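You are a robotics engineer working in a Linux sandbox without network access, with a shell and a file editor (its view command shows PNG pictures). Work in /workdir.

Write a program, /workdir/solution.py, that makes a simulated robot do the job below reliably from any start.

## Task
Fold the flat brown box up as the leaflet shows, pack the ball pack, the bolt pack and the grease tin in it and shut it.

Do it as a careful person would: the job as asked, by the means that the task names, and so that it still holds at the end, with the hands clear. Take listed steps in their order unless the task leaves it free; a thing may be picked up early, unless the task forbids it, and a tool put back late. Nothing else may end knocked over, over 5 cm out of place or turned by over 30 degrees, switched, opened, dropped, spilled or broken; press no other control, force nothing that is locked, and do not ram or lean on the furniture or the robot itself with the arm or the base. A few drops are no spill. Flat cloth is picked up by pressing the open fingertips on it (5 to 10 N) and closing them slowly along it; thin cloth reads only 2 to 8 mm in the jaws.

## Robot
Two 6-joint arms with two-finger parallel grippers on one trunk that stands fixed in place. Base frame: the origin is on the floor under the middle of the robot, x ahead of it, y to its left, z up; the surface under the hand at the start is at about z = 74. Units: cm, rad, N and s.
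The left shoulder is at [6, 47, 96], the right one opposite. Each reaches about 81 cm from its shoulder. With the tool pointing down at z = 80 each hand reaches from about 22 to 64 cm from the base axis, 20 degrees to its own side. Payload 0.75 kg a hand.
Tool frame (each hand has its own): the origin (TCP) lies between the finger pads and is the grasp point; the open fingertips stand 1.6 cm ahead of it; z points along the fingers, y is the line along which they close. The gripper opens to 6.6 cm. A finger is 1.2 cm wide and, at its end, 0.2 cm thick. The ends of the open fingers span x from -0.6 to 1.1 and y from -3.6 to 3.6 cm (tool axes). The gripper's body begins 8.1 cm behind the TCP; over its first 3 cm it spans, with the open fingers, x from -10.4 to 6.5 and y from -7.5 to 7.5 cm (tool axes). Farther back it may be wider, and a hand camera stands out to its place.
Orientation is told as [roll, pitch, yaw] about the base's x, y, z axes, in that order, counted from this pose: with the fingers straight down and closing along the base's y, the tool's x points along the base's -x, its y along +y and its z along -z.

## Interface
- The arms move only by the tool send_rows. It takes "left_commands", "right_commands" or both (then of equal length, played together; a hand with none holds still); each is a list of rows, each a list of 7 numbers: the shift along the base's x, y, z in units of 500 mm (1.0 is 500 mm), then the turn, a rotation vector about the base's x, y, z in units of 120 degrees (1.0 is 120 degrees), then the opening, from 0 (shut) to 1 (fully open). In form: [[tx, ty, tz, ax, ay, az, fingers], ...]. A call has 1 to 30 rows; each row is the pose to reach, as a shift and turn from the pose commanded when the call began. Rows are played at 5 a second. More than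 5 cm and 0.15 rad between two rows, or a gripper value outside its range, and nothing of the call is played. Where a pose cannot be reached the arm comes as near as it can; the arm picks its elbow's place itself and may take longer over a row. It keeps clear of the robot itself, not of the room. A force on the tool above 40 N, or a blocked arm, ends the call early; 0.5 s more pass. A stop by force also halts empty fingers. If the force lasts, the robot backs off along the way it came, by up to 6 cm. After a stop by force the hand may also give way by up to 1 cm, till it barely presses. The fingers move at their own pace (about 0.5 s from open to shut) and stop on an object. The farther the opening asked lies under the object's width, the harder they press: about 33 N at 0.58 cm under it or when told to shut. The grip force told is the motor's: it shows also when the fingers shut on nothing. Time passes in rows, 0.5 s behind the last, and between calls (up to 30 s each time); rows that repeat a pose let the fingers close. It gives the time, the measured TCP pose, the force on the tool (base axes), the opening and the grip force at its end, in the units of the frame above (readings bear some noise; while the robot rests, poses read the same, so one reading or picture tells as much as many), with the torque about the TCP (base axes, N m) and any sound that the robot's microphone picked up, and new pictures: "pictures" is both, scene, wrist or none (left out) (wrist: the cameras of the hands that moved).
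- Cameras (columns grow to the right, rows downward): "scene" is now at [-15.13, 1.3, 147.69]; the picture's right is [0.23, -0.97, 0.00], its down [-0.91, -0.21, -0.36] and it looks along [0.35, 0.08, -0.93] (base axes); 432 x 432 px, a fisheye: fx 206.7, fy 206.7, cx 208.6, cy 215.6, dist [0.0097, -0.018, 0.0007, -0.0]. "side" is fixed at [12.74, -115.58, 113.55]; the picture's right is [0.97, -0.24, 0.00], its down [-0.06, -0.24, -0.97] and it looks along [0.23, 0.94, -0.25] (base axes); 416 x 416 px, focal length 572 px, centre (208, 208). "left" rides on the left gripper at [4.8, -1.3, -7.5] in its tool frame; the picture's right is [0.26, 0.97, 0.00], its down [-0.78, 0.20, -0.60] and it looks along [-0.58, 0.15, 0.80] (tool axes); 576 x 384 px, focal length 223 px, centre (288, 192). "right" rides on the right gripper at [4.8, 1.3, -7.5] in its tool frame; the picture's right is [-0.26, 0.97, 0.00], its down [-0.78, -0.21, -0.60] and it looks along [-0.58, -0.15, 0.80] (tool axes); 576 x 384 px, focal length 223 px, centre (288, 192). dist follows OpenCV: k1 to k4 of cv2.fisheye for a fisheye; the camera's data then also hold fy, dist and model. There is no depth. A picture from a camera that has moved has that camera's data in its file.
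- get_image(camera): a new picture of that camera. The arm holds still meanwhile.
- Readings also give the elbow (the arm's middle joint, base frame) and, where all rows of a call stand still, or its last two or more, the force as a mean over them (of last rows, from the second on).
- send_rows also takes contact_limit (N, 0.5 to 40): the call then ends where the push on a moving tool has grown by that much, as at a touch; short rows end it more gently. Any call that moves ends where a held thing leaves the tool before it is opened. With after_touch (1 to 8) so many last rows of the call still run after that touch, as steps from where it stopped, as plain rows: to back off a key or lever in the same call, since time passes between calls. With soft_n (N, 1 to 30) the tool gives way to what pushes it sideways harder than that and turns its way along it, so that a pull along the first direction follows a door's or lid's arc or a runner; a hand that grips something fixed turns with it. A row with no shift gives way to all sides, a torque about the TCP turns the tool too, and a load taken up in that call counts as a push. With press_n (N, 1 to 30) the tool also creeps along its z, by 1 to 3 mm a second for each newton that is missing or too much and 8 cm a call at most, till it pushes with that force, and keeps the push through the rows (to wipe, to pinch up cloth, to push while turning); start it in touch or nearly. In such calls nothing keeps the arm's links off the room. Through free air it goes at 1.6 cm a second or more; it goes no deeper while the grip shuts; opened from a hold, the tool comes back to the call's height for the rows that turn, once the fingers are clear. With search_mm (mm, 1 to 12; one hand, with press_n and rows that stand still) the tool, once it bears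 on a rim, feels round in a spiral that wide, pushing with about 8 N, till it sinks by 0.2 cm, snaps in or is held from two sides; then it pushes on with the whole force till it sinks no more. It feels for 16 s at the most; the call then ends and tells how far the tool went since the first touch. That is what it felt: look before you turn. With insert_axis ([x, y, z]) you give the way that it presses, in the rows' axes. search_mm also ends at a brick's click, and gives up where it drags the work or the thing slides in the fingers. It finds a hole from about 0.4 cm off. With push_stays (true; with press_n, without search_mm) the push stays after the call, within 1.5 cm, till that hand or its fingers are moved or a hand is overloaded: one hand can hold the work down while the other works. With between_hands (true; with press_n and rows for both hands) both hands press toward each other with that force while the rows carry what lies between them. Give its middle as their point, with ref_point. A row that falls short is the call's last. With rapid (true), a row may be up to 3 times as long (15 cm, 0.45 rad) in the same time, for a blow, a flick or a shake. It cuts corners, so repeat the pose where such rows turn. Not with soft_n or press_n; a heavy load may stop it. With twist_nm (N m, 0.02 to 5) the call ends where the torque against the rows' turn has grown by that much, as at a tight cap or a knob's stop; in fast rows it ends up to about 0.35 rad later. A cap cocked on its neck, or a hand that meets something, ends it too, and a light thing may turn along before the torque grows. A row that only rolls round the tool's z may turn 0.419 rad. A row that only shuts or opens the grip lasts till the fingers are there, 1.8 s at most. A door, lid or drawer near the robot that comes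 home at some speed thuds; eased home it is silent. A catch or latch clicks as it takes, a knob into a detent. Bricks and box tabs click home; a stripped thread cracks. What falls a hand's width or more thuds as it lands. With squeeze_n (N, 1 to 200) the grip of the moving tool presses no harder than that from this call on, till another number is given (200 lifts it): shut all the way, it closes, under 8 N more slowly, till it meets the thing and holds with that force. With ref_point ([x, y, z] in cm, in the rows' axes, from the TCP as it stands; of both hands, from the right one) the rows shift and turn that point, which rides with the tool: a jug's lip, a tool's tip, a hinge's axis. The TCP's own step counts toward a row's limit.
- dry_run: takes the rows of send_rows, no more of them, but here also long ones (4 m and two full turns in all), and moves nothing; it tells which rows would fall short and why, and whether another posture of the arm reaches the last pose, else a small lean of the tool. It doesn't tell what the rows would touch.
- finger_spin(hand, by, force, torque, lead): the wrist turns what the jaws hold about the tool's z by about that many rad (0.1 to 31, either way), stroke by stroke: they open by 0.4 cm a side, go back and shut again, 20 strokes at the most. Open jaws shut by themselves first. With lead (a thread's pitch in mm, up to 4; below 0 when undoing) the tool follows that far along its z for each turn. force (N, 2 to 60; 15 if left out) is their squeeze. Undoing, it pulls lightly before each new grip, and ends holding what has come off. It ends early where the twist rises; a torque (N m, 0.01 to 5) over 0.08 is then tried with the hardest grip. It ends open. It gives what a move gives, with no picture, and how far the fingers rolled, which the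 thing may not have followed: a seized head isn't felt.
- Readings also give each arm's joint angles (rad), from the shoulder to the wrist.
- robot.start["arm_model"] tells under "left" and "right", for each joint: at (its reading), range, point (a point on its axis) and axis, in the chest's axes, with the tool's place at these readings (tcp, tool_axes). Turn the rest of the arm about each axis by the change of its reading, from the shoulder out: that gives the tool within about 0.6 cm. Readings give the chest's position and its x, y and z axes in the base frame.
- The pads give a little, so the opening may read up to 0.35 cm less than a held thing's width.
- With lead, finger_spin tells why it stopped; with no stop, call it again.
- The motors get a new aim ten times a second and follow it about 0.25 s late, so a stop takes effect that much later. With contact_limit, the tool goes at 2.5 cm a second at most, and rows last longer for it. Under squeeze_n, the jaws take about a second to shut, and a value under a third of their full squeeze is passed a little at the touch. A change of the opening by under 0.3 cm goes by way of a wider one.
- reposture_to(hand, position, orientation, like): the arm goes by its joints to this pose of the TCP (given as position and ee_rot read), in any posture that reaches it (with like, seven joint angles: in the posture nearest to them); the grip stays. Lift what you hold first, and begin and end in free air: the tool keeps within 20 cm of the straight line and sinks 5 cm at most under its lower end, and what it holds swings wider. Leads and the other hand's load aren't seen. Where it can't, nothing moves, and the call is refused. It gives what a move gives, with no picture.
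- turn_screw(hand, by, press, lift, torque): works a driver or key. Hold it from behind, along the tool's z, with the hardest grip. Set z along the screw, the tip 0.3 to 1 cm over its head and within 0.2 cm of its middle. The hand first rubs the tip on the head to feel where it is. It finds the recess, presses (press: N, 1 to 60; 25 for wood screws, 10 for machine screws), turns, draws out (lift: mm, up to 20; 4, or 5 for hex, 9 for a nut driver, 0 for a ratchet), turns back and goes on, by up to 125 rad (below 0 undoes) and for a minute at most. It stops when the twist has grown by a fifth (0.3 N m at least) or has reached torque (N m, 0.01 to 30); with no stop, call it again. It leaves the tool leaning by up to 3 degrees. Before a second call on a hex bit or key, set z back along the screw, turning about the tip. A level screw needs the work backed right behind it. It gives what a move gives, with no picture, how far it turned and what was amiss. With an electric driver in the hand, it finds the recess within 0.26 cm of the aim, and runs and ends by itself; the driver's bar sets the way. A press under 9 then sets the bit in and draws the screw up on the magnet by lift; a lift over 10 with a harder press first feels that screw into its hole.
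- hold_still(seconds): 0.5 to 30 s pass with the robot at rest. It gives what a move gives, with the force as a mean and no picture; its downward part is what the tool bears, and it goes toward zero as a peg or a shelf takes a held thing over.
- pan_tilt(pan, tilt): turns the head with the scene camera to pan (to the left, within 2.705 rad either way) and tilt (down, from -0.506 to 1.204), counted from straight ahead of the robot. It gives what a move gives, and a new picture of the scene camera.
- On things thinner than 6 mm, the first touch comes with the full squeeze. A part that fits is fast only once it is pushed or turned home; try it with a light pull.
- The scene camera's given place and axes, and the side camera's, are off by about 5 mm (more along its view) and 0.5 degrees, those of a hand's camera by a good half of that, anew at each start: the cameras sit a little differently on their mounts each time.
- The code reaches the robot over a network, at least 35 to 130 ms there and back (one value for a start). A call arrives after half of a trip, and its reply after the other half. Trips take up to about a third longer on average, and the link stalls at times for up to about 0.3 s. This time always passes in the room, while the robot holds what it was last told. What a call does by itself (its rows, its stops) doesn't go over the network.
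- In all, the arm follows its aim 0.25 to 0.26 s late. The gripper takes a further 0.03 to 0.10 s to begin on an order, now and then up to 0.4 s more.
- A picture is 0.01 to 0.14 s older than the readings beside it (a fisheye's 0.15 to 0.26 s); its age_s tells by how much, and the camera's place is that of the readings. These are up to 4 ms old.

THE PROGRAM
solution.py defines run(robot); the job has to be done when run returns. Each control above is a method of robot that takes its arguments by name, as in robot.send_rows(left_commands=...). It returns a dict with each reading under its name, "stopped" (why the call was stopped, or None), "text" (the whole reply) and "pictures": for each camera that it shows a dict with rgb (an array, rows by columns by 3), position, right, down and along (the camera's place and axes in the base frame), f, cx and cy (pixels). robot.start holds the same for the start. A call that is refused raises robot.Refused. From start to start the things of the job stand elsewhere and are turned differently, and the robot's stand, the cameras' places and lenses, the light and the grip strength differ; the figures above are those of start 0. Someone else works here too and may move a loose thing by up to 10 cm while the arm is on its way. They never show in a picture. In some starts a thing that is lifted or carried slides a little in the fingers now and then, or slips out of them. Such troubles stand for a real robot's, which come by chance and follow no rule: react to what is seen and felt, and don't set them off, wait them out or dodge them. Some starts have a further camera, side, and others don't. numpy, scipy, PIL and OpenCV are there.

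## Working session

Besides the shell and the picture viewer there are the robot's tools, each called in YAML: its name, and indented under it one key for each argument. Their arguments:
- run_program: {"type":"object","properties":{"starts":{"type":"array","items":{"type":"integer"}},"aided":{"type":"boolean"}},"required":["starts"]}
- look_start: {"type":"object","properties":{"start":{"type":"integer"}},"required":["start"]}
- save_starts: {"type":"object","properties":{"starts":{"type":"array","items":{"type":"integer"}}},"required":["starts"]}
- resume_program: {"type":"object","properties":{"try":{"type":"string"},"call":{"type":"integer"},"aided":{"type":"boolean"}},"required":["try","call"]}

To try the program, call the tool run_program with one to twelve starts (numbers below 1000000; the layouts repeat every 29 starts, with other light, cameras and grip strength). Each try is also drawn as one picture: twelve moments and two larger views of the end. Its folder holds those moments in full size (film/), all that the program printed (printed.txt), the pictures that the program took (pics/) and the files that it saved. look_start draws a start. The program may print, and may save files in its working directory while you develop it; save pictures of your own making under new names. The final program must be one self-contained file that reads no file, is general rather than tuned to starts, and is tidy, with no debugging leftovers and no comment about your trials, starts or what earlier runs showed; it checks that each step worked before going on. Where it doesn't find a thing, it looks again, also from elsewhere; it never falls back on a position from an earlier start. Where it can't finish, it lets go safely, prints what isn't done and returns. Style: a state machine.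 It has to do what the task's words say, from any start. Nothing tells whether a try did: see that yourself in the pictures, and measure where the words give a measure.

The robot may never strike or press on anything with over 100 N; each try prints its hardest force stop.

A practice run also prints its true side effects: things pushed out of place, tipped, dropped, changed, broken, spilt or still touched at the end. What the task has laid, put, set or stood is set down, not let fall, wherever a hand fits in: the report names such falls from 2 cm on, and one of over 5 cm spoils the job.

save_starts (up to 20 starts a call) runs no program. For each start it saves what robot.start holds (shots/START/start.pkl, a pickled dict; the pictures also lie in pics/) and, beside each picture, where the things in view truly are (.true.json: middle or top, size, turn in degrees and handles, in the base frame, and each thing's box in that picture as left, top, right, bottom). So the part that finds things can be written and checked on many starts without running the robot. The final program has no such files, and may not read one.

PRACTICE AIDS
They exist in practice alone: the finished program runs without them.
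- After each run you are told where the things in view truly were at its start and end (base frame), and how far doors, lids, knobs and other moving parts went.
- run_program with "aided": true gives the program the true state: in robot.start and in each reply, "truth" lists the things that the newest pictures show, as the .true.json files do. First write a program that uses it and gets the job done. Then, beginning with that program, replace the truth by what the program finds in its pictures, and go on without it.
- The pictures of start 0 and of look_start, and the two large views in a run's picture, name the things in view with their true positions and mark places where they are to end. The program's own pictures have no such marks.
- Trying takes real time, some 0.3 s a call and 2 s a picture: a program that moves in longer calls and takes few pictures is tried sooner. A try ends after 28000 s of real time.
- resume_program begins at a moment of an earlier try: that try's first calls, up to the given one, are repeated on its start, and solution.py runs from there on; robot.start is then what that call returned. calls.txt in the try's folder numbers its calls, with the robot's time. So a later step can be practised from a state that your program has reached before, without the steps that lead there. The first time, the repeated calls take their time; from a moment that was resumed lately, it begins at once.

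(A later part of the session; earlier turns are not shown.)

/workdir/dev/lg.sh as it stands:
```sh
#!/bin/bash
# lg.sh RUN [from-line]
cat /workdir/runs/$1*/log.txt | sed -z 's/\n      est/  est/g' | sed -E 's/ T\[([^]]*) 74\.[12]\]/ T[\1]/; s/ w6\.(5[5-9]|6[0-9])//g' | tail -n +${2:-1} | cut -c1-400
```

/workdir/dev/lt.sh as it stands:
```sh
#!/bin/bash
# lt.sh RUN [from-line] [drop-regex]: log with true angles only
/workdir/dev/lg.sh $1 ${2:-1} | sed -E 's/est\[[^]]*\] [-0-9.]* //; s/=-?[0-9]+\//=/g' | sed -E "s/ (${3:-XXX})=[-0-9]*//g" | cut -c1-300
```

run_program:
  starts: [0,1,3,4,6,7,8,9]
  aided: true

```text
start 0: the program ran to its end; ended at 755 s after 410 calls; force stops 0; side effects: none; picture: runs/041_start0/film.png
truly, at the start (base frame, cm): flat brown box middle [39.0, -2.7, 74.1], turned 152.0 degrees; ball pack middle [36.6, 17.8, 75.0], turned -179.0 degrees; flat brown box inside top [38.9, -2.8, 74.3], turned 152.0 degrees; bolt pack middle [42.8, 33.5, 75.0], turned -44.0 degrees; grease tin middle [50.2, 20.5, 75.0], turned -164.0 degrees; flat brown box back wall middle [33.9, -12.2, 74.1], turned to -0.0 degrees (shut 90.0, open 0.0); flat brown box right back ear middle [24.0, -6.9, 74.1], turned to 0.0 degrees (shut 90.0, open 0.0); flat brown box right side middle [29.0, 2.6, 74.1], turned to -0.0 degrees (shut 90.0, open 0.0); flat brown box left back ear middle [44.0, -17.5, 74.1], turned to 0.0 degrees (shut 90.0, open 0.0); flat brown box lid middle [29.1, -21.3, 74.1], turned to -0.0 degrees (shut 90.0, open 0.0); flat brown box left side middle [49.0, -8.0, 74.1], turned to -0.0 degrees (shut 90.0, open 0.0); flat brown box right lid wing middle [19.9, -16.8, 74.1], turned to 0.0 degrees (shut 90.0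, open 0.0); flat brown box left lid wing middle [38.0, -26.4, 74.1], turned to 0.0 degrees (shut 90.0, open 0.0); flat brown box front wall middle [44.1, 6.9, 74.1], turned to -0.0 degrees (shut 90.0, open 0.0); flat brown box right front ear middle [34.1, 12.1, 74.1], turned to -0.0 degrees (shut 90.0, open 0.0); flat brown box wall top middle [45.5, 9.5, 74.1], turned to -0.0 degrees (shut 90.0, open 0.0)
truly, at the end (base frame, cm): flat brown box middle [39.1, -4.0, 74.1], turned -174.0 degrees; ball pack middle [36.0, -1.4, 75.3], turned 95.0 degrees; flat brown box inside top [39.2, -4.2, 74.3], turned -174.0 degrees; bolt pack middle [42.1, -0.5, 75.3], turned -87.0 degrees; grease tin middle [39.6, -7.3, 75.3], turned -160.0 degrees; flat brown box wall top middle [38.4, 3.8, 79.5], turned to 88.6 degrees (shut 90.0, open 0.0); flat brown box front wall middle [38.3, 4.2, 76.8], turned to 89.5 degrees (shut 90.0, open 0.0); flat brown box right back ear middle [34.2, -12.3, 76.8], turned to 90.0 degrees (shut 90.0, open 0.0); flat brown box back wall middle [39.9, -12.1, 76.8], turned to 90.5 degrees (shut 90.0, open 0.0); flat brown box inner wall middle [38.4, 3.4, 76.9], turned to 90.6 degrees (shut 90.0, open 0.0); flat brown box left front ear middle [44.1, 4.4, 76.8], turned to 89.6 degrees (shut 90.0, open 0.0); flat brown box right front ear middle [32.7, 3.2, 76.8], turned to 89.6 degrees (shut 90.0, open 0.0); flat brown box lid flap middle [38.4, 3.1, 76.6], turned to 88.2 degrees (shut 90.0, open 0.0); flat brown box left back ear middle [45.6, -11.2, 76.8], turned to 90.0 degrees (shut 90.0, open 0.0); flat brown box lid middle [39.2, -4.4, 79.1], turned to 92.0 degrees (shut 90.0, open 0.0); flat brown box right lid wing middle [30.9, -5.0,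 77.1], turned to 88.0 degrees (shut 90.0, open 0.0)
truly, parts that move: flat brown box back wall turns from 90 (shut) to 0 (open) degrees: -0 at the start, -1.1 to 90.5 on the way, 90.5 at the end; flat brown box right back ear turns from 90 (shut) to 0 (open) degrees: 0 at the start, -53.6 to 145 on the way, 90 at the end; flat brown box right side turns from 90 (shut) to 0 (open) degrees: -0 at the start, -0 to 153.3 on the way, 89.5 at the end; flat brown box left back ear turns from 90 (shut) to 0 (open) degrees: 0 at the start, -66.1 to 146.8 on the way, 90 at the end; flat brown box lid turns from 90 (shut) to 0 (open) degrees: -0 at the start, -1.5 to 92 on the way, 92 at the end; flat brown box left side turns from 90 (shut) to 0 (open) degrees: -0 at the start, -0 to 157.9 on the way, 89.8 at the end; flat brown box right lid wing turns from 90 (shut) to 0 (open) degrees: 0 at the start, 0 to 111.8 on the way, 88 at the end; flat brown box left lid wing turns from 90 (shut) to 0 (open) degrees: 0 at the start, 0 to 102.1 on the way, 88 at the end
The box is folded, packed and shut.

start 1: the program ran to its end; ended at 995 s after 524 calls; force stops 2, the hardest at 52 N; side effects: none; picture: runs/041_start1/film.png
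truly, at the start (base frame, cm): flat brown box middle [38.9, -7.2, 74.1], turned 154.0 degrees; ball pack middle [30.5, 18.0, 75.0], turned -75.0 degrees; flat brown box inside top [38.8, -7.3, 74.3], turned 154.0 degrees; bolt pack middle [45.0, 20.7, 75.0], turned -58.0 degrees; grease tin middle [60.4, 14.5, 75.0], turned -17.0 degrees; flat brown box right back ear middle [24.0, -11.8, 74.1], turned to 0.0 degrees (shut 90.0, open 0.0); flat brown box right side middle [28.7, -2.2, 74.1], turned to -0.0 degrees (shut 90.0, open 0.0); flat brown box back wall middle [34.1, -16.9, 74.1], turned to -0.0 degrees (shut 90.0, open 0.0); flat brown box right front ear middle [33.5, 7.5, 74.1], turned to -0.0 degrees (shut 90.0, open 0.0); flat brown box right lid wing middle [20.2, -21.9, 74.1], turned to 0.0 degrees (shut 90.0, open 0.0); flat brown box lid middle [29.6, -26.1, 74.1], turned to 0.0 degrees (shut 90.0, open 0.0); flat brown box inner wall middle [46.3, 7.9, 74.1], turned to -0.0 degrees (shut 90.0, open 0.0); flat brown box wall top middle [45.0, 5.2, 74.1], turned to -0.0 degrees (shut 90.0, open 0.0); flat brown box front wall middle [43.7, 2.6, 74.1], turned to -0.0 degrees (shut 90.0, open 0.0); flat brown box left back ear middle [44.3, -21.8, 74.1], turned to 0.0 degrees (shut 90.0, open 0.0); flat brown box left side middle [49.1, -12.1, 74.1], turned to -0.0 degrees (shut 90.0, open 0.0)
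truly, at the end (base frame, cm): flat brown box middle [38.2, 6.6, 74.1], turned 180.0 degrees; ball pack middle [36.0, 27.4, 75.0], turned -91.0 degrees; flat brown box inside top [38.2, 6.5, 74.3], turned 180.0 degrees; bolt pack middle [47.1, 27.5, 75.0], turned -90.0 degrees; grease tin middle [60.4, 14.5, 75.0], turned -17.0 degrees; flat brown box wall top middle [38.2, 14.5, 79.5], turned to 88.4 degrees (shut 90.0, open 0.0); flat brown box inner wall middle [38.2, 14.1, 76.9], turned to 90.9 degrees (shut 90.0, open 0.0); flat brown box front wall middle [38.2, 14.8, 76.8], turned to 89.5 degrees (shut 90.0, open 0.0); flat brown box right front ear middle [32.5, 14.5, 76.8], turned to 89.6 degrees (shut 90.0, open 0.0); flat brown box left front ear middle [44.0, 14.4, 76.8], turned to 89.6 degrees (shut 90.0, open 0.0); flat brown box right side middle [29.5, 6.7, 76.8], turned to 89.2 degrees (shut 90.0, open 0.0); flat brown box lid flap middle [38.1, -20.5, 82.2], turned to 85.2 degrees (shut 90.0, open 0.0); flat brown box left side middle [46.9, 6.6, 76.8], turned to 89.5 degrees (shut 90.0, open 0.0); flat brown box right back ear middle [32.4, -1.5, 76.8], turned to 84.2 degrees (shut 90.0, open 0.0); flat brown box left back ear middle [43.9, -1.5, 76.8], turned to 84.7 degrees (shut 90.0, open 0.0); flat brown box back wall middle [38.1, -4.2, 74.4], turned to 5.5 degrees (shut 90.0, open 0.0)
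truly, parts that move: flat brown box right back ear turns from 90 (shut) to 0 (open) degrees: 0 at the start, -50.2 to 145.1 on the way, 84.2 at the end; flat brown box right side turns from 90 (shut) to 0 (open) degrees: -0 at the start, -0 to 152.3 on the way, 89.2 at the end; flat brown box back wall turns from 90 (shut) to 0 (open) degrees: -0 at the start, -1 to 5.5 on the way, 5.5 at the end; flat brown box right front ear turns from 90 (shut) to 0 (open) degrees: -0 at the start, -50.3 to 144.6 on the way, 89.6 at the end; flat brown box right lid wing turns from 90 (shut) to 0 (open) degrees: 0 at the start, 0 to 99 on the way, 53.9 at the end; flat brown box lid turns from 90 (shut) to 0 (open) degrees: 0 at the start, -1.5 to 44.7 on the way, 15.4 at the end; flat brown box inner wall turns from 90 (shut) to 0 (open) degrees: -0 at the start, -0 to 109.2 on the way, 90.9 at the end; flat brown box wall top turns from 90 (shut) to 0 (open) degrees: -0 at the start, -0.3 to 91.5 on the way, 88.4 at the end
Trouble in 'lock its tabs': the inner wall doesn't go upright
Trouble in 'roll the front wall over the ears': stopped in row 6 (left hand): the force on the tool passed its limit at 42 N (the readings are from after the stop); the commanded pose is now the measured one
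Trouble in 'roll the front wall over the ears': stopped in row 6 (left hand): the force on the tool passed its limit at 52 N (the readings are from after the stop); the commanded pose is now the measured one
Trouble in 'fold the flap': the flap isn't up
Trouble in 'raise the lid': the back wall isn't up
Trouble in 'raise the lid': the back wall isn't up
Trouble in 'raise the lid': the back wall isn't up
Trouble in 'raise the lid': the back wall isn't up
Not done: raise the lid, pack the ball pack, pack the bolt pack, pack the grease tin, tip the lid over, tuck in the wings, tuck in the flap, press the lid shut

start 3: the program ran to its end; ended at 775 s after 417 calls; force stops 0; side effects: none; picture: runs/041_start3/film.png
truly, at the start (base frame, cm): flat brown box middle [40.8, -5.9, 74.1], turned 158.0 degrees; ball pack middle [30.8, 17.8, 75.0], turned -58.0 degrees; flat brown box inside top [40.7, -6.1, 74.3], turned 158.0 degrees; bolt pack middle [51.4, 17.1, 75.0], turned 53.0 degrees; grease tin middle [49.5, 25.8, 75.0], turned 107.0 degrees; flat brown box right back ear middle [26.3, -11.6, 74.1], turned to 0.0 degrees (shut 90.0, open 0.0); flat brown box right side middle [30.3, -1.6, 74.1], turned to -0.0 degrees (shut 90.0, open 0.0); flat brown box back wall middle [36.7, -15.9, 74.1], turned to -0.0 degrees (shut 90.0, open 0.0); flat brown box right lid wing middle [23.2, -21.9, 74.1], turned to 0.0 degrees (shut 90.0, open 0.0); flat brown box right front ear middle [34.4, 8.3, 74.1], turned to -0.0 degrees (shut 90.0, open 0.0); flat brown box lid middle [32.8, -25.5, 74.1], turned to -0.0 degrees (shut 90.0, open 0.0); flat brown box front wall middle [44.9, 4.1, 74.1], turned to -0.0 degrees (shut 90.0, open 0.0);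 flat brown box inner wall middle [47.2, 9.6, 74.1], turned to -0.0 degrees (shut 90.0, open 0.0); flat brown box wall top middle [46.1, 6.9, 74.1], turned to -0.0 degrees (shut 90.0, open 0.0); flat brown box left back ear middle [47.2, -20.1, 74.1], turned to 0.0 degrees (shut 90.0, open 0.0); flat brown box left side middle [51.3, -10.2, 74.1], turned to -0.0 degrees (shut 90.0, open 0.0)
truly, at the end (base frame, cm): flat brown box middle [38.4, -3.8, 74.1], turned -172.0 degrees; ball pack middle [35.1, -1.1, 75.3], turned -83.0 degrees; flat brown box inside top [38.4, -4.0, 74.3], turned -172.0 degrees; bolt pack middle [41.2, -0.3, 75.3], turned -83.0 degrees; grease tin middle [39.0, -7.0, 75.3], turned 115.0 degrees; flat brown box wall top middle [37.3, 3.9, 79.5], turned to 88.2 degrees (shut 90.0, open 0.0); flat brown box right back ear middle [33.8, -12.4, 76.8], turned to 90.0 degrees (shut 90.0, open 0.0); flat brown box front wall middle [37.2, 4.3, 76.8], turned to 89.5 degrees (shut 90.0, open 0.0); flat brown box back wall middle [39.5, -11.9, 76.8], turned to 90.5 degrees (shut 90.0, open 0.0); flat brown box left front ear middle [43.0, 4.7, 76.8], turned to 89.6 degrees (shut 90.0, open 0.0); flat brown box inner wall middle [37.3, 3.6, 76.9], turned to 91.0 degrees (shut 90.0, open 0.0); flat brown box lid flap middle [37.4, 3.2, 76.6], turned to 88.2 degrees (shut 90.0, open 0.0); flat brown box right front ear middle [31.6, 3.1, 76.8], turned to 89.6 degrees (shut 90.0, open 0.0); flat brown box left back ear middle [45.2, -10.8, 76.8], turned to 90.0 degrees (shut 90.0, open 0.0); flat brown box lid middle [38.4, -4.3, 79.1], turned to 92.0 degrees (shut 90.0, open 0.0); flat brown box right lid wing middle [30.2, -5.2, 77.1], turned to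 88.0 degrees (shut 90.0, open 0.0)
truly, parts that move: flat brown box right back ear turns from 90 (shut) to 0 (open) degrees: 0 at the start, -50.6 to 144.2 on the way, 90 at the end; flat brown box right side turns from 90 (shut) to 0 (open) degrees: -0 at the start, -0 to 152.4 on the way, 89.5 at the end; flat brown box back wall turns from 90 (shut) to 0 (open) degrees: -0 at the start, -0.7 to 90.5 on the way, 90.5 at the end; flat brown box right lid wing turns from 90 (shut) to 0 (open) degrees: 0 at the start, 0 to 113.8 on the way, 88 at the end; flat brown box right front ear turns from 90 (shut) to 0 (open) degrees: -0 at the start, -50.6 to 144.2 on the way, 89.6 at the end; flat brown box lid turns from 90 (shut) to 0 (open) degrees: -0 at the start, -1.5 to 92 on the way, 92 at the end; flat brown box front wall turns from 90 (shut) to 0 (open) degrees: -0 at the start, -0.8 to 90.5 on the way, 89.5 at the end; flat brown box inner wall turns from 90 (shut) to 0 (open) degrees: -0 at the start, -0 to 109.4 on the way, 91 at the end
The box is folded, packed and shut.

start 4: the program ran to its end; ended at 794 s after 427 calls; force stops 0; side effects: none; picture: runs/041_start4/film.png
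truly, at the start (base frame, cm): flat brown box middle [36.9, -10.9, 74.1], turned 172.0 degrees; ball pack middle [32.3, 12.2, 75.0], turned -5.0 degrees; flat brown box inside top [36.8, -11.1, 74.3], turned 172.0 degrees; bolt pack middle [45.7, 21.0, 75.0], turned -79.0 degrees; grease tin middle [52.1, 8.6, 75.0], turned 5.0 degrees; flat brown box inner wall middle [39.2, 5.7, 74.1], turned to -0.0 degrees (shut 90.0, open 0.0); flat brown box wall top middle [38.8, 2.8, 74.1], turned to -0.0 degrees (shut 90.0, open 0.0); flat brown box back wall middle [35.4, -21.6, 74.1], turned to -0.0 degrees (shut 90.0, open 0.0); flat brown box right side middle [25.7, -9.3, 74.1], turned to -0.0 degrees (shut 90.0, open 0.0); flat brown box right back ear middle [24.2, -20.0, 74.1], turned to 0.0 degrees (shut 90.0, open 0.0); flat brown box front wall middle [38.4, -0.2, 74.1], turned to -0.0 degrees (shut 90.0, open 0.0); flat brown box right front ear middle [27.2, 1.3, 74.1], turned to -0.0 degrees (shut 90.0, open 0.0); flat brown box left side middle [48.1, -12.4, 74.1], turned to -0.0 degrees (shut 90.0, open 0.0); flat brown box left back ear middle [46.6, -23.1, 74.1], turned to 0.0 degrees (shut 90.0, open 0.0); flat brown box lid middle [33.9, -31.8, 74.1], turned to 0.0 degrees (shut 90.0, open 0.0); flat brown box left front ear middle [49.5, -1.8, 74.1], turned to -0.0 degrees (shut 90.0, open 0.0)
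truly, at the end (base frame, cm): flat brown box middle [38.5, -4.1, 74.1], turned -174.0 degrees; ball pack middle [35.4, -1.4, 75.3], turned -83.0 degrees; flat brown box inside top [38.5, -4.2, 74.3], turned -174.0 degrees; bolt pack middle [41.5, -0.8, 75.3], turned -84.0 degrees; grease tin middle [39.1, -7.3, 75.3], turned -3.0 degrees; flat brown box wall top middle [37.7, 3.7, 79.5], turned to 88.5 degrees (shut 90.0, open 0.0); flat brown box right back ear middle [33.7, -12.5, 76.8], turned to 90.0 degrees (shut 90.0, open 0.0); flat brown box back wall middle [39.4, -12.2, 76.8], turned to 90.5 degrees (shut 90.0, open 0.0); flat brown box front wall middle [37.6, 4.1, 76.8], turned to 89.5 degrees (shut 90.0, open 0.0); flat brown box left front ear middle [43.3, 4.4, 76.8], turned to 89.6 degrees (shut 90.0, open 0.0); flat brown box inner wall middle [37.7, 3.4, 76.9], turned to 90.8 degrees (shut 90.0, open 0.0); flat brown box lid flap middle [37.7, 3.0, 76.6], turned to 88.2 degrees (shut 90.0, open 0.0); flat brown box right front ear middle [32.0, 3.1, 76.8], turned to 89.6 degrees (shut 90.0, open 0.0); flat brown box left back ear middle [45.1, -11.2, 76.8], turned to 90.0 degrees (shut 90.0, open 0.0); leaflet middle [65.2, -18.9, 87.3], turned -90.0 degrees; flat brown box lid middle [38.6, -4.5, 79.1], turned to 92.0 degrees (shut 90.0, open 0.0)
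truly, parts that move: flat brown box inner wall turns from 90 (shut) to 0 (open) degrees: -0 at the start, -0 to 108.8 on the way, 90.8 at the end; flat brown box wall top turns from 90 (shut) to 0 (open) degrees: -0 at the start, -0.3 to 97.4 on the way, 88.5 at the end; flat brown box back wall turns from 90 (shut) to 0 (open) degrees: -0 at the start, -2.1 to 90.5 on the way, 90.5 at the end; flat brown box right side turns from 90 (shut) to 0 (open) degrees: -0 at the start, -0 to 153.2 on the way, 89.6 at the end; flat brown box right back ear turns from 90 (shut) to 0 (open) degrees: 0 at the start, -53.5 to 144.9 on the way, 90 at the end; flat brown box front wall turns from 90 (shut) to 0 (open) degrees: -0 at the start, -0.1 to 90.5 on the way, 89.5 at the end; flat brown box right front ear turns from 90 (shut) to 0 (open) degrees: -0 at the start, -53.5 to 145.5 on the way, 89.6 at the end; flat brown box left side turns from 90 (shut) to 0 (open) degrees: -0 at the start, -0 to 158.2 on the way, 89.8 at the end
The box is folded, packed and shut.

start 6: the program ran to its end; ended at 824 s after 457 calls; force stops 0; side effects: none; picture: runs/041_start6/film.png
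truly, at the start (base frame, cm): flat brown box middle [32.9, -7.3, 74.1], turned -162.0 degrees; ball pack middle [29.6, 22.8, 75.0], turned -41.0 degrees; flat brown box inside top [32.9, -7.4, 74.3], turned -162.0 degrees; bolt pack middle [44.5, 32.7, 75.0], turned -11.0 degrees; grease tin middle [44.0, 19.3, 75.0], turned 49.0 degrees; flat brown box front wall middle [29.5, 3.0, 74.1], turned to -0.0 degrees (shut 90.0, open 0.0); flat brown box left side middle [43.6, -3.7, 74.1], turned to -0.0 degrees (shut 90.0, open 0.0); flat brown box wall top middle [28.5, 5.9, 74.1], turned to -0.0 degrees (shut 90.0, open 0.0); flat brown box left front ear middle [40.2, 6.5, 74.1], turned to -0.0 degrees (shut 90.0, open 0.0); flat brown box inner wall middle [27.6, 8.6, 74.1], turned to -0.0 degrees (shut 90.0, open 0.0); flat brown box back wall middle [36.3, -17.5, 74.1], turned to -0.0 degrees (shut 90.0, open 0.0); flat brown box right side middle [22.1, -10.8, 74.1], turned to -0.0 degrees (shut 90.0, open 0.0); flat brown box left back ear middle [47.0, -13.9, 74.1], turned to 0.0 degrees (shut 90.0, open 0.0); flat brown box right back ear middle [25.5, -21.0, 74.1], turned to 0.0 degrees (shut 90.0, open 0.0); leaflet middle [64.7, -12.1, 87.3], turned -89.0 degrees; flat brown box lid middle [39.5, -27.3, 74.1], turned to 0.0 degrees (shut 90.0, open 0.0)
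truly, at the end (base frame, cm): flat brown box middle [43.8, 3.0, 74.1], turned 130.0 degrees; ball pack middle [44.5, 7.3, 75.3], turned -137.0 degrees; flat brown box inside top [43.6, 2.9, 74.3], turned 130.0 degrees; bolt pack middle [48.2, 2.5, 75.3], turned -140.0 degrees; grease tin middle [41.6, 1.1, 75.3], turned -1.0 degrees; flat brown box left lid wing middle [38.6, -12.9, 85.8], turned to 69.7 degrees (shut 90.0, open 0.0); flat brown box lid flap middle [30.3, -8.3, 92.5], turned to 83.8 degrees (shut 90.0, open 0.0); flat brown box right lid wing middle [26.7, 1.0, 85.6], turned to 54.3 degrees (shut 90.0, open 0.0); flat brown box lid middle [31.7, -7.0, 84.5], turned to 17.0 degrees (shut 90.0, open 0.0); flat brown box right side middle [38.2, 9.7, 76.8], turned to 89.4 degrees (shut 90.0, open 0.0); flat brown box right back ear middle [33.9, 2.3, 76.8], turned to 86.2 degrees (shut 90.0, open 0.0); flat brown box left back ear middle [41.3, -6.5, 76.8], turned to 86.8 degrees (shut 90.0, open 0.0); flat brown box back wall middle [36.0, -3.4, 76.0], turned to 43.9 degrees (shut 90.0, open 0.0); flat brown box wall top middle [49.8, 8.1, 79.5], turned to 89.1 degrees (shut 90.0, open 0.0); flat brown box left side middle [49.3, -3.6, 76.8], turned to 90.0 degrees (shut 90.0, open 0.0); flat brown box inner wall middle [49.5, 7.8, 76.8], turned to 90.1 degrees (shut 90.0, open 0.0)
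truly, parts that move: flat brown box front wall turns from 90 (shut) to 0 (open) degrees: -0 at the start, -0.9 to 90.5 on the way, 89.5 at the end; flat brown box left side turns from 90 (shut) to 0 (open) degrees: -0 at the start, -0 to 158.7 on the way, 90 at the end; flat brown box wall top turns from 90 (shut) to 0 (open) degrees: -0 at the start, -0.2 to 97.9 on the way, 89.1 at the end; flat brown box left front ear turns from 90 (shut) to 0 (open) degrees: -0 at the start, -70.8 to 145.5 on the way, 89.6 at the end; flat brown box inner wall turns from 90 (shut) to 0 (open) degrees: -0 at the start, -0 to 108.4 on the way, 90.1 at the end; flat brown box back wall turns from 90 (shut) to 0 (open) degrees: -0 at the start, -1 to 90.5 on the way, 43.9 at the end; flat brown box right side turns from 90 (shut) to 0 (open) degrees: -0 at the start, -0 to 152.6 on the way, 89.4 at the end; flat brown box left back ear turns from 90 (shut) to 0 (open) degrees: 0 at the start, -67.4 to 146.4 on the way, 86.8 at the end
Trouble in 'lock its tabs': the inner wall doesn't go upright
Trouble in 'tuck in the wings': the box isn't where it was
Trouble in 'tip the lid over': a hand fell short
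Trouble in 'tip the lid over': a hand fell short
Trouble in 'tip the lid over': a hand fell short
Trouble in 'tip the lid over': a hand fell short
Not done: tip the lid over, tuck in the wings, tuck in the flap, press the lid shut

start 7: the program ran to its end; ended at 773 s after 411 calls; force stops 0; side effects: none; picture: runs/041_start7/film.png
truly, at the start (base frame, cm): flat brown box middle [44.0, -11.6, 74.1], turned -177.0 degrees; ball pack middle [36.9, 14.0, 75.0], turned -167.0 degrees; flat brown box inside top [44.0, -11.7, 74.3], turned -177.0 degrees; bolt pack middle [49.2, 21.2, 75.0], turned 132.0 degrees; grease tin middle [59.3, 20.9, 75.0], turned 164.0 degrees; flat brown box right side middle [32.7, -12.1, 74.1], turned to 0.0 degrees (shut 90.0, open 0.0); flat brown box right front ear middle [32.1, -1.4, 74.1], turned to -0.0 degrees (shut 90.0, open 0.0); flat brown box front wall middle [43.4, -0.8, 74.1], turned to -0.0 degrees (shut 90.0, open 0.0); flat brown box right back ear middle [33.2, -22.9, 74.1], turned to 0.0 degrees (shut 90.0, open 0.0); flat brown box wall top middle [43.3, 2.2, 74.1], turned to -0.0 degrees (shut 90.0, open 0.0); flat brown box inner wall middle [43.1, 5.2, 74.1], turned to -0.0 degrees (shut 90.0, open 0.0); flat brown box back wall middle [44.5, -22.4, 74.1], turned to -0.0 degrees (shut 90.0, open 0.0); flat brown box left side middle [55.3, -11.0, 74.1], turned to -0.0 degrees (shut 90.0, open 0.0); flat brown box left front ear middle [54.7, -0.3, 74.1], turned to -0.0 degrees (shut 90.0, open 0.0); flat brown box right lid wing middle [34.8, -33.5, 74.1], turned to 0.0 degrees (shut 90.0, open 0.0); flat brown box left back ear middle [55.8, -21.7, 74.1], turned to 0.0 degrees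 (shut 90.0, open 0.0)
truly, at the end (base frame, cm): flat brown box middle [38.7, -4.2, 74.1], turned -175.0 degrees; ball pack middle [35.5, -1.4, 75.3], turned 95.0 degrees; flat brown box inside top [38.7, -4.3, 74.3], turned -175.0 degrees; bolt pack middle [41.7, -0.9, 75.3], turned 96.0 degrees; grease tin middle [39.2, -7.4, 75.3], turned 140.0 degrees; flat brown box wall top middle [38.1, 3.7, 79.5], turned to 85.6 degrees (shut 90.0, open 0.0); flat brown box right back ear middle [33.7, -12.4, 76.8], turned to 90.0 degrees (shut 90.0, open 0.0); flat brown box back wall middle [39.4, -12.3, 76.8], turned to 90.5 degrees (shut 90.0, open 0.0); flat brown box front wall middle [38.0, 4.0, 76.8], turned to 89.5 degrees (shut 90.0, open 0.0); flat brown box inner wall middle [38.1, 3.3, 76.9], turned to 93.6 degrees (shut 90.0, open 0.0); flat brown box left front ear middle [43.8, 4.1, 76.8], turned to 89.6 degrees (shut 90.0, open 0.0); flat brown box right front ear middle [32.3, 3.2, 76.8], turned to 89.6 degrees (shut 90.0, open 0.0); flat brown box lid flap middle [38.1, 2.9, 76.6], turned to 88.3 degrees (shut 90.0, open 0.0); flat brown box left back ear middle [45.1, -11.5, 76.8], turned to 90.0 degrees (shut 90.0, open 0.0); flat brown box lid middle [38.8, -4.6, 79.1], turned to 92.0 degrees (shut 90.0, open 0.0); flat brown box right lid wing middle [30.5, -5.1, 77.1], turned to 88.0 degrees (shut 90.0, open 0.0)
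truly, parts that move: flat brown box right side turns from 90 (shut) to 0 (open) degrees: 0 at the start, -0.6 to 151.9 on the way, 89.6 at the end; flat brown box right front ear turns from 90 (shut) to 0 (open) degrees: -0 at the start, -48.7 to 145.6 on the way, 89.6 at the end; flat brown box front wall turns from 90 (shut) to 0 (open) degrees: -0 at the start, -1.3 to 90.5 on the way, 89.5 at the end; flat brown box right back ear turns from 90 (shut) to 0 (open) degrees: 0 at the start, -48.7 to 145.2 on the way, 90 at the end; flat brown box wall top turns from 90 (shut) to 0 (open) degrees: -0 at the start, -0.2 to 93 on the way, 85.6 at the end; flat brown box inner wall turns from 90 (shut) to 0 (open) degrees: -0 at the start, -0 to 109.3 on the way, 93.6 at the end; flat brown box back wall turns from 90 (shut) to 0 (open) degrees: -0 at the start, -1.6 to 90.5 on the way, 90.5 at the end; flat brown box left side turns from 90 (shut) to 0 (open) degrees: -0 at the start, -0 to 158 on the way, 89.7 at the end
The box is folded, packed and shut.

start 8: the program ran to its end; ended at 761 s after 427 calls; force stops 0; side effects: none; picture: runs/041_start8/film.png
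truly, at the start (base frame, cm): flat brown box middle [36.0, -15.1, 74.1], turned 176.0 degrees; ball pack middle [28.0, 9.9, 75.0], turned -86.0 degrees; flat brown box inside top [36.0, -15.3, 74.3], turned 176.0 degrees; bolt pack middle [44.8, 10.4, 75.0], turned -20.0 degrees; grease tin middle [55.1, 8.5, 75.0], turned -89.0 degrees; flat brown box back wall middle [35.3, -25.9, 74.1], turned to -0.0 degrees (shut 90.0, open 0.0); flat brown box inner wall middle [37.1, 1.6, 74.1], turned to -0.0 degrees (shut 90.0, open 0.0); flat brown box left side middle [47.3, -15.9, 74.1], turned to -0.0 degrees (shut 90.0, open 0.0); flat brown box left back ear middle [46.5, -26.6, 74.1], turned to 0.0 degrees (shut 90.0, open 0.0); flat brown box wall top middle [36.9, -1.3, 74.1], turned to -0.0 degrees (shut 90.0, open 0.0); flat brown box right side middle [24.7, -14.4, 74.1], turned to -0.0 degrees (shut 90.0, open 0.0); flat brown box right back ear middle [24.0, -25.1, 74.1], turned to 0.0 degrees (shut 90.0, open 0.0); flat brown box front wall middle [36.7, -4.3, 74.1], turned to -0.0 degrees (shut 90.0, open 0.0); flat brown box lid middle [34.6, -36.2, 74.1], turned to 0.0 degrees (shut 90.0, open 0.0); flat brown box left front ear middle [48.0, -5.2, 74.1], turned to -0.0 degrees (shut 90.0, open 0.0); leaflet middle [64.3, -19.5, 87.3], turned -92.0 degrees
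truly, at the end (base frame, cm): flat brown box middle [38.2, -3.8, 74.1], turned -180.0 degrees; ball pack middle [35.3, -1.1, 75.3], turned -90.0 degrees; flat brown box inside top [38.2, -4.0, 74.3], turned -180.0 degrees; bolt pack middle [41.4, -0.9, 75.3], turned -91.0 degrees; grease tin middle [38.5, -7.0, 75.3], turned -119.0 degrees; flat brown box wall top middle [38.1, 4.0, 79.5], turned to 89.7 degrees (shut 90.0, open 0.0); flat brown box front wall middle [38.1, 4.4, 76.8], turned to 89.5 degrees (shut 90.0, open 0.0); flat brown box back wall middle [38.2, -12.0, 76.8], turned to 90.4 degrees (shut 90.0, open 0.0); flat brown box right front ear middle [32.4, 4.0, 76.8], turned to 89.6 degrees (shut 90.0, open 0.0); flat brown box inner wall middle [38.1, 3.7, 76.8], turned to 89.6 degrees (shut 90.0, open 0.0); flat brown box right back ear middle [32.4, -11.6, 76.8], turned to 90.0 degrees (shut 90.0, open 0.0); flat brown box lid flap middle [38.1, 3.3, 76.6], turned to 88.2 degrees (shut 90.0, open 0.0); flat brown box left front ear middle [43.9, 4.0, 76.8], turned to 89.6 degrees (shut 90.0, open 0.0); flat brown box left back ear middle [43.9, -11.6, 76.8], turned to 90.0 degrees (shut 90.0, open 0.0); leaflet middle [64.7, -19.4, 87.3], turned -92.0 degrees; masking tape middle [67.0, 24.0, 75.2], turned -90.0 degrees
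truly, parts that move: flat brown box back wall turns from 90 (shut) to 0 (open) degrees: -0 at the start, -0.7 to 90.5 on the way, 90.4 at the end; flat brown box inner wall turns from 90 (shut) to 0 (open) degrees: -0 at the start, -0 to 109.3 on the way, 89.6 at the end; flat brown box left side turns from 90 (shut) to 0 (open) degrees: -0 at the start, -0 to 158.3 on the way, 89.9 at the end; flat brown box left back ear turns from 90 (shut) to 0 (open) degrees: 0 at the start, -67.1 to 146.3 on the way, 90 at the end; flat brown box wall top turns from 90 (shut) to 0 (open) degrees: -0 at the start, -0.9 to 97.2 on the way, 89.7 at the end; flat brown box right side turns from 90 (shut) to 0 (open) degrees: -0 at the start, -0 to 153.9 on the way, 89.5 at the end; flat brown box right back ear turns from 90 (shut) to 0 (open) degrees: 0 at the start, -55.9 to 144.9 on the way, 90 at the end; flat brown box front wall turns from 90 (shut) to 0 (open) degrees: -0 at the start, -0.1 to 90.5 on the way, 89.5 at the end
The box is folded, packed and shut.

start 9: the program ran to its end; ended at 788 s after 439 calls; force stops 1, the hardest at 40 N; side effects: none; picture: runs/041_start9/film.png
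truly, at the start (base frame, cm): flat brown box middle [38.0, -3.5, 74.1], turned 160.0 degrees; ball pack middle [28.5, 35.3, 75.0], turned 146.0 degrees; flat brown box inside top [37.9, -3.6, 74.3], turned 160.0 degrees; bolt pack middle [51.1, 26.3, 75.0], turned 105.0 degrees; grease tin middle [29.0, 19.8, 75.0], turned -34.0 degrees; flat brown box right side middle [27.3, 0.4, 74.1], turned to -0.0 degrees (shut 90.0, open 0.0); flat brown box right front ear middle [31.0, 10.5, 74.1], turned to -0.0 degrees (shut 90.0, open 0.0); flat brown box right back ear middle [23.7, -9.7, 74.1], turned to 0.0 degrees (shut 90.0, open 0.0); flat brown box front wall middle [41.7, 6.7, 74.1], turned to -0.0 degrees (shut 90.0, open 0.0); flat brown box wall top middle [42.7, 9.5, 74.1], turned to -0.0 degrees (shut 90.0, open 0.0); flat brown box back wall middle [34.3, -13.6, 74.1], turned to -0.0 degrees (shut 90.0, open 0.0); flat brown box inner wall middle [43.7, 12.3, 74.1], turned to -0.0 degrees (shut 90.0, open 0.0); flat brown box left side middle [48.6, -7.3, 74.1], turned to -0.0 degrees (shut 90.0, open 0.0); flat brown box left front ear middle [52.3, 2.8, 74.1], turned to -0.0 degrees (shut 90.0, open 0.0); flat brown box right lid wing middle [21.0, -20.1, 74.1], turned to 0.0 degrees (shut 90.0, open 0.0); flat brown box left back ear middle [44.9, -17.4, 74.1], turned to 0.0 degrees (shut 90.0, open 0.0)
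truly, at the end (base frame, cm): flat brown box middle [38.4, -4.9, 74.1], turned -174.0 degrees; ball pack middle [35.5, -2.5, 75.3], turned 96.0 degrees; flat brown box inside top [38.4, -5.1, 74.3], turned -174.0 degrees; bolt pack middle [41.5, -1.7, 75.3], turned 94.0 degrees; grease tin middle [38.8, -8.3, 75.3], turned -30.0 degrees; flat brown box wall top middle [37.6, 2.9, 79.5], turned to 88.6 degrees (shut 90.0, open 0.0); flat brown box back wall middle [39.2, -13.0, 76.8], turned to 90.5 degrees (shut 90.0, open 0.0); flat brown box front wall middle [37.6, 3.2, 76.8], turned to 89.5 degrees (shut 90.0, open 0.0); flat brown box inner wall middle [37.7, 2.5, 76.9], turned to 90.6 degrees (shut 90.0, open 0.0); flat brown box left front ear middle [43.3, 3.5, 76.8], turned to 89.6 degrees (shut 90.0, open 0.0); flat brown box left back ear middle [44.9, -12.1, 76.8], turned to 90.0 degrees (shut 90.0, open 0.0); flat brown box right front ear middle [31.9, 2.3, 76.8], turned to 89.6 degrees (shut 90.0, open 0.0); flat brown box lid flap middle [37.7, 2.2, 76.6], turned to 88.3 degrees (shut 90.0, open 0.0); flat brown box lid middle [38.5, -5.4, 79.1], turned to 92.0 degrees (shut 90.0, open 0.0); stapler arm middle [68.5, -39.1, 78.1], turned to -0.0 degrees (shut 0.0, open 9.0); flat brown box right side middle [29.8, -5.8, 76.8], turned to 89.5 degrees (shut 90.0, open 0.0)
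truly, parts that move: flat brown box right side turns from 90 (shut) to 0 (open) degrees: -0 at the start, -0 to 153.3 on the way, 89.5 at the end; flat brown box right front ear turns from 90 (shut) to 0 (open) degrees: -0 at the start, -53.8 to 143.7 on the way, 89.6 at the end; flat brown box right back ear turns from 90 (shut) to 0 (open) degrees: 0 at the start, -53.8 to 144.4 on the way, 89.5 at the end; flat brown box front wall turns from 90 (shut) to 0 (open) degrees: -0 at the start, -1.3 to 90.5 on the way, 89.5 at the end; flat brown box wall top turns from 90 (shut) to 0 (open) degrees: -0 at the start, -1 to 97.1 on the way, 88.6 at the end; flat brown box back wall turns from 90 (shut) to 0 (open) degrees: -0 at the start, -1 to 90.5 on the way, 90.5 at the end; flat brown box inner wall turns from 90 (shut) to 0 (open) degrees: -0 at the start, -0 to 109.2 on the way, 90.6 at the end; flat brown box left side turns from 90 (shut) to 0 (open) degrees: -0 at the start, -0 to 158.5 on the way, 89.7 at the end
Trouble in 'pack the ball pack': stopped in row 20 (left hand): the force on the tool passed its limit at 40 N (the readings are from after the stop); the commanded pose is now the measured one
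The box is folded, packed and shut.
```

```bash
cd /workdir; for s in 0 1 3 4 6 7 8 9; do echo "start $s: $(grep -E 'favours|pry ->|TROUBLE' runs/041_start$s/log.txt | sed -E "s/favours \{'([a-z ]*)': ([0-9]*).*->/\1\2:/; s/pry [0-9. ]*->/p/" | cut -c1-60 | paste -sd';')"; done; grep -n "==" runs/041_start1/log.txt | cut -c1-100
```

```text
start 0: 74 far side89: 0.89;102 near side89: 0.95;182 wall top42: 0.88;187 front wall51: 0.98;246 far wing60: 0.96;272 near wing60: 0.9;288 flap42: 0.64;299 flap85: 0.97;324 back wall39: 1.0;390 far wing88: 0.95;390 near wing88: 0.7;407 lid91: 0.88
start 1: 77 far side89: 0.88;105 near side89: 0.95;189 front wall51: 0.98;== TROUBLE lock its tabs 198 the inner wall doesn't go uprig;== TROUBLE roll the front wall over the ears 215 stopped in ;== TROUBLE roll the front wall over the ears 232 stopped in ;296 far wing60: 0.96;307 near wing42: 0.43;313 near wing42: 0.43;334 near wing60: 0.9;345 flap42: 0.5;351 flap42: 0.57;362 flap85: 0.02;== TROUBLE fold the flap 362 the flap isn't up;387 flap42: 0.64;398 flap85: 0.97;423 back wall39: 0.24;== TROUBLE raise the lid 423 the back wall isn't up;448 back wall39: 0.2;== TROUBLE raise the lid 448 the back wall isn't up;493 back wall39: 0.2;== TROUBLE raise the lid 493 the back wall isn't up;518 back wall39: 0.19;== TROUBLE raise the lid 518 the back wall isn't up
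start 3: 82 far side89: 0.89;110 near side89: 0.96;190 wall top42: 0.88;195 front wall51: 0.98;254 far wing60: 0.95;280 near wing60: 0.92;291 flap42: 0.56;297 flap42: 0.62;308 flap85: 0.97;333 back wall39: 1.0;397 far wing88: 0.87;397 near wing88: 0.77;414 lid91: 0.84
start 4: 85 far side89: 0.89;96 near side42: 0.31;102 near side42: 0.47;120 near side89: 0.94;195 wall top42: 0.86;201 wall top42: 0.87;206 front wall51: 0.98;264 far wing60: 0.95;290 near wing60: 0.92;301 flap42: 0.5;307 flap42: 0.67;318 flap85: 0.97;343 back wall39: 0.97;407 far wing88: 0.96;407 near wing88: 0.7;424 lid91: 0.87
start 6: 84 far side89: 0.88;95 near side42: 0.47;112 near side89: 0.96;187 wall top42: 0.86;193 wall top42: 0.87;198 front wall51: 0.92;== TROUBLE lock its tabs 207 the inner wall doesn't go uprig;255 far wing42: 0.21;276 far wing60: 0.81;302 near wing60: 0.9;313 flap42: 0.57;329 flap85: 0.97;354 back wall39: 1.0;== TROUBLE tuck in the wings 415 the box isn't where it was
start 7: 66 far side89: 0.89;94 near side89: 0.96;179 wall top42: 0.68;185 wall top42: 0.88;190 front wall51: 0.98;248 far wing60: 0.9;274 near wing60: 0.94;285 flap42: 0.82;291 flap42: 0.64;302 flap85: 0.97;327 back wall39: 1.0;391 far wing88: 0.96;391 near wing88: 0.7;408 lid91: 0.9
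start 8: 76 far side89: 0.89;87 near side42: 0.41;93 near side42: 0.71;99 near side42: 0.82;112 near side89: 0.88;201 wall top42: 0.87;206 front wall51: 0.98;264 far wing60: 0.96;290 near wing60: 0.87;301 flap42: 0.5;307 flap42: 0.64;318 flap85: 0.97;343 back wall39: 1.0;407 far wing88: 0.96;407 near wing88: 0.62;424 lid91: 0.88
start 9: 83 far side89: 0.9;112 near side89: 0.95;192 wall top42: 0.87;197 front wall51: 0.98;255 far wing60: 0.73;282 near wing60: 0.92;298 flap42: 0.64;309 flap85: 0.97;334 back wall39: 0.97;== TROUBLE pack the ball pack 343 stopped in row 20 (left ha;419 far wing88: 0.97;419 near wing88: 0.5;436 lid91: 0.72
1:== find the box 0 t=0
12:== clear the way 9 t=13
40:== fold up the far side 32 t=50
101:== fold up the near side 79 t=126
142:== fold in the back ears 107 t=176
165:== clear the way again 133 t=240
171:== fold in the front ears 136 t=243
203:== fold up the front wall 171 t=317
225:== roll the front wall over the ears 190 t=360
232:== lock its tabs 196 t=372
235:== TROUBLE lock its tabs 198 the inner wall doesn't go upright
248:== roll the front wall over the ears 209 t=395
258:== TROUBLE roll the front wall over the ears 215 stopped in row 6 (left hand): the force on the 
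280:== roll the front wall over the ears 226 t=429
294:== TROUBLE roll the front wall over the ears 232 stopped in row 6 (left hand): the force on the 
316:== roll the front wall over the ears 243 t=462
336:== lock its tabs 253 t=482
354:== fold the far wing 262 t=499
428:== fold the near wing 298 t=558
508:== fold the flap 336 t=624
565:== TROUBLE fold the flap 362 the flap isn't up
587:== fold the flap 373 t=686
646:== raise the lid 400 t=734
685:== TROUBLE raise the lid 423 the back wall isn't up
707:== raise the lid 434 t=805
733:== TROUBLE raise the lid 448 the back wall isn't up
755:== raise the lid 459 t=863
809:== TROUBLE raise the lid 493 the back wall isn't up
831:== raise the lid 504 t=944
857:== TROUBLE raise the lid 518 the back wall isn't up
```

```bash
cd /workdir && D='FS|NS|FBE|NBE'; dev/lt.sh 041_start1 220 "$D" | head -40; echo ------; grep -n "== roll" -A18 runs/041_start6/log.txt | cut -c1-220 | head -24; echo; for s in 0 3 4 7 8 9; do grep "== lock" -A3 runs/041_start$s/log.txt | tail -2 | cut -c1-100; done
```

```text
186 t=348 |l [0.59 5.37 5.86] d[0.59 -0.09 0.18] e1.2 F[-3 8 2]
188 t=360 |l [0.02 10.72 12.21] d[0.02 0.06 -0.18] e0.4 F[-0 1 -5]
189 favours {'front wall': 51, 'wall top': 6, 'inner wall': 15} {'front wall': 3, 'wall top': 6, 'inner wall': 15} -> 0.98
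189 see left 1 T[38.3 0.2] 1 FFE=87 NFE=86 FW=51 WT=2 IW=21
190 peek scene T[38.3 0.2] 1 FFE=87 NFE=86 FW=51 WT=2 IW=21
== roll the front wall over the ears 190 t=360
191 t=363 |l [-0.02 16.17 5.90] d[-0.02 -0.01 0.06] e0.4 F[-3 2 2] w5.00
192 t=366 |l [0.12 7.48 5.85] d[0.12 0.32 -0.17] e0.2 F[-6 6 5] w4.98
193 t=368 |l [0.17 6.59 4.21] d[0.17 -0.12 0.19] e0.7 F[-2 3 5] w4.10
194 t=370 |r [0.10 -14.02 9.85] d[0.10 -0.02 -0.15] e0.3 F[5 4 -3]
195 t=372 |l [0.20 6.70 3.50] d[0.20 -0.20 0.32] e0.8 F[-4 5 5] w3.28
196 peek scene T[38.3 0.1] 1 FFE=90 NFE=91 FW=90 WT=70 IW=59
== lock its tabs 196 t=372
197 t=374 |l [0.06 6.71 1.29] d[0.06 -0.02 -0.01] e0.2 F[-2 4 5] w3.80
198 t=377 |l [0.12 7.52 1.63] d[0.12 -0.28 0.33] e1.0 F[3 -5 -1] w1.68
== TROUBLE lock its tabs 198 the inner wall doesn't go upright
199 t=379 |l [0.17 7.58 1.64] d[0.17 -0.22 0.34] e1.0 F[4 -6 -1] w3.66
200 t=380 |l [0.00 7.78 5.20] d[0.01 -0.02 -0.10] e0.3 F[-0 -0 -3] w3.70
201 t=382 |l [-1.96 11.64 16.02] d[-0.02 -0.19 0.02] e0.2 F[5 -7 -1] w3.72
202 t=384 |r [0.07 -14.15 9.88] d[-0.03 -0.13 0.03] e0.2 F[3 3 -1]
203 t=385 |r [0.24 -14.69 13.72] d[0.14 0.11 -0.02] e0.2 F[1 0 -4]
204 t=386 |r [-2.13 -18.86 16.12] d[-0.16 -0.09 0.12] e0.4 F[4 4 -1]
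205 t=391 |l [-1.19 29.67 22.13] d[0.05 0.04 0.13] e0.3 F[5 -3 0] w6.44 |r [-2.37 -38.26 21.91] d[-0.02 0.10 -0.09] e0.4 F[4 2 0]
206 search -> 0.9
206 see scene 1 T[36.1 5.0] 0 FFE=87 NFE=87 FW=51 WT=49 IW=47
207 t=395 |l [-1.86 17.08 14.97] d[0.14 0.08 -0.03] e0.4 F[1 1 2] w6.44 |r [-0.11 -18.17 14.95] d[-0.11 -0.17 -0.05] e0.3 F[-3 -4 0]
208 see left 1 T[36.1 5.0] 0 FFE=87 NFE=87 FW=51 WT=49 IW=47
209 see right 1 T[36.1 5.0] 0 FFE=87 NFE=87 FW=51 WT=49 IW=47
== roll the front wall over the ears 209 t=395
210 t=400 |r [0.20 -3.22 1.97] d[0.20 0.08 0.05] e0.2 F[-1 -0 2]
211 see right 0 T[36.1 5.0] 0 FFE=87 NFE=87 FW=51 WT=49 IW=47
212 t=402 |r [-0.01 -3.45 0.27] d[-0.01 -0.15 -0.14] e0.4 F[5 4 22]
213 t=405 |l [-0.10 16.18 5.70] d[-0.10 -0.01 -0.14] e0.3 F[-3 3 3] w5.04
214 t=408 |l [0.31 6.88 7.46] d[0.31 -0.28 1.43] e1.8 F[-7 8 19] w4.65
215   ! stops so far: 1, the hardest at 42 N
215   ! stopped in row 6 (left hand): the force on the tool passed its limit at 42 N (the readings are from after the stop); the commanded pose is now the measured one
215 STOP stopped in row 6 (left hand): the force on the tool passed its limit at 42 N (the readings are from after the stop); the commanded pose is now the measured one
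215 t=410 |l [0.50 6.15 6.66] d[0.00 0.00 0.00] e0.0 F[-0 1 7] w4.20
== TROUBLE roll the front wall over the ears 215 stopped in row 6 (left hand): the force on the tool passed its limit at 42 N (the readings are from after the stop); the commanded pose is now the measured one
216   ! stops so far: 1, the hardest at 42 N
------
233:== roll the front wall over the ears 199 t=359
234-200 t=362 |l [-0.05 16.35 5.98] d[-0.05 0.16 0.14] e0.3 F[-3 2 2] w4.95
235-201 t=366 |l [0.25 7.58 5.97] d[0.25 0.42 -0.05] e0.1 F[-4 6 6] w4.96
236-202 t=367 |l [0.26 6.74 4.10] d[0.26 0.03 0.08] e0.4 F[-4 5 5] w4.09
237-203 t=370 |r [0.37 -14.13 9.91] d[0.37 -0.13 -0.09] e0.4 F[5 4 -1] w6.60
238-204 t=371 |l [0.31 6.65 3.67] d[0.31 -0.24 0.49] e0.8 F[-4 5 8] w3.11
239-205 peek scene est[37.5 -0.1] 1.2 T[37.8 -0.3 74.1] 1 FS=90/90 NS=90/90 FFE=84/90 NFE=84/90 FBE=86/86 NBE=84/85 FW=58/90 WT=58/98 IW=58/24
240-== lock its tabs 205 t=371
241-206 t=373 |l [0.22 6.71 1.61] d[0.22 -0.02 0.31] e0.3 F[-3 4 6] w3.51
242-207 t=375 |l [0.19 7.37 1.82] d[0.19 -0.43 0.52] e0.9 F[2 -3 -1] w1.36
243-== TROUBLE lock its tabs 207 the inner wall doesn't go upright
244-208 t=377 |l [0.17 7.47 1.81] d[0.17 -0.33 0.51] e0.7 F[2 -3 -0] w3.40
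245-209 t=378 |l [0.06 7.74 5.20] d[0.06 -0.06 -0.10] e0.4 F[-0 -0 -3] w3.40
246-210 t=380 |l [-1.76 11.80 16.08] d[0.16 -0.04 0.08] e0.3 F[4 -6 -0] w3.40
247-211 t=382 |r [0.32 -14.21 10.00] d[-0.05 -0.09 0.09] e0.1 F[2 3 -1] w6.60
248-212 t=383 |r [0.16 -14.87 13.77] d[-0.19 0.04 -0.04] e0.1 F[0 -0 -3] w6.60
249-213 t=384 |r [-1.60 -18.85 15.95] d[0.14 0.02 -0.05] e0.4 F[4 4 -1] w6.60
250-214 t=389 |l [-1.04 30.05 22.13] d[-0.10 -0.07 0.13] e0.4 F[5 -3 0] w6.41 |r [-2.46 -37.91 21.99] d[-0.14 -0.04 -0.01] e0.2 F[4 2 1] w6.60
251-215 search -> 0.81
--
256:== roll the front wall over the ears 218 t=393
257-219 t=398 |r [0.08 -3.23 2.13] d[0.08 0.07 0.21] e0.5 F[1 0 2] w6.60
258-220 see right 0 est[37.5 -0.2] 1.0 T[37.7 -0.3 74.1] 0 FS=91/90 NS=90/90 FFE=85/90 NFE=84/90 FBE=86/86 NBE=84/84 FW=89/89 WT=55/72 IW=53/102
259-221 t=399 |r [0.00 -3.30 0.38] d[0.00 0.00 -0.04] e0.3 F[1 0 22] w6.61

196 t=377 |l [0.12 7.68 1.46] d[0.12 -0.12 0.16] e0.5 F[4 -6 -3] w0.80
197   ! heard: click, click
204 t=396 |l [0.12 7.60 1.54] d[0.12 -0.20 0.24] e0.6 F[5 -5 -3] w0.81
205   ! heard: click, click
215 t=414 |l [0.19 7.52 1.64] d[0.19 -0.28 0.34] e0.6 F[2 -4 -2] w0.82
216   ! heard: click, click
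199 t=395 |l [0.40 7.59 1.86] d[0.40 -0.21 0.56] e0.9 F[3 -4 -2] w0.86
200 t=398 |l [0.24 7.85 1.73] d[0.24 0.05 0.43] e0.5 F[1 -2 -2] w0.86
215 t=400 |l [0.32 7.63 1.76] d[0.32 -0.17 0.46] e0.9 F[4 -5 0] w0.83
216   ! heard: click, click
206 t=382 |l [-0.03 7.46 1.62] d[-0.03 -0.34 0.32] e0.7 F[4 -6 -2] w0.79
207   ! heard: click, click
```

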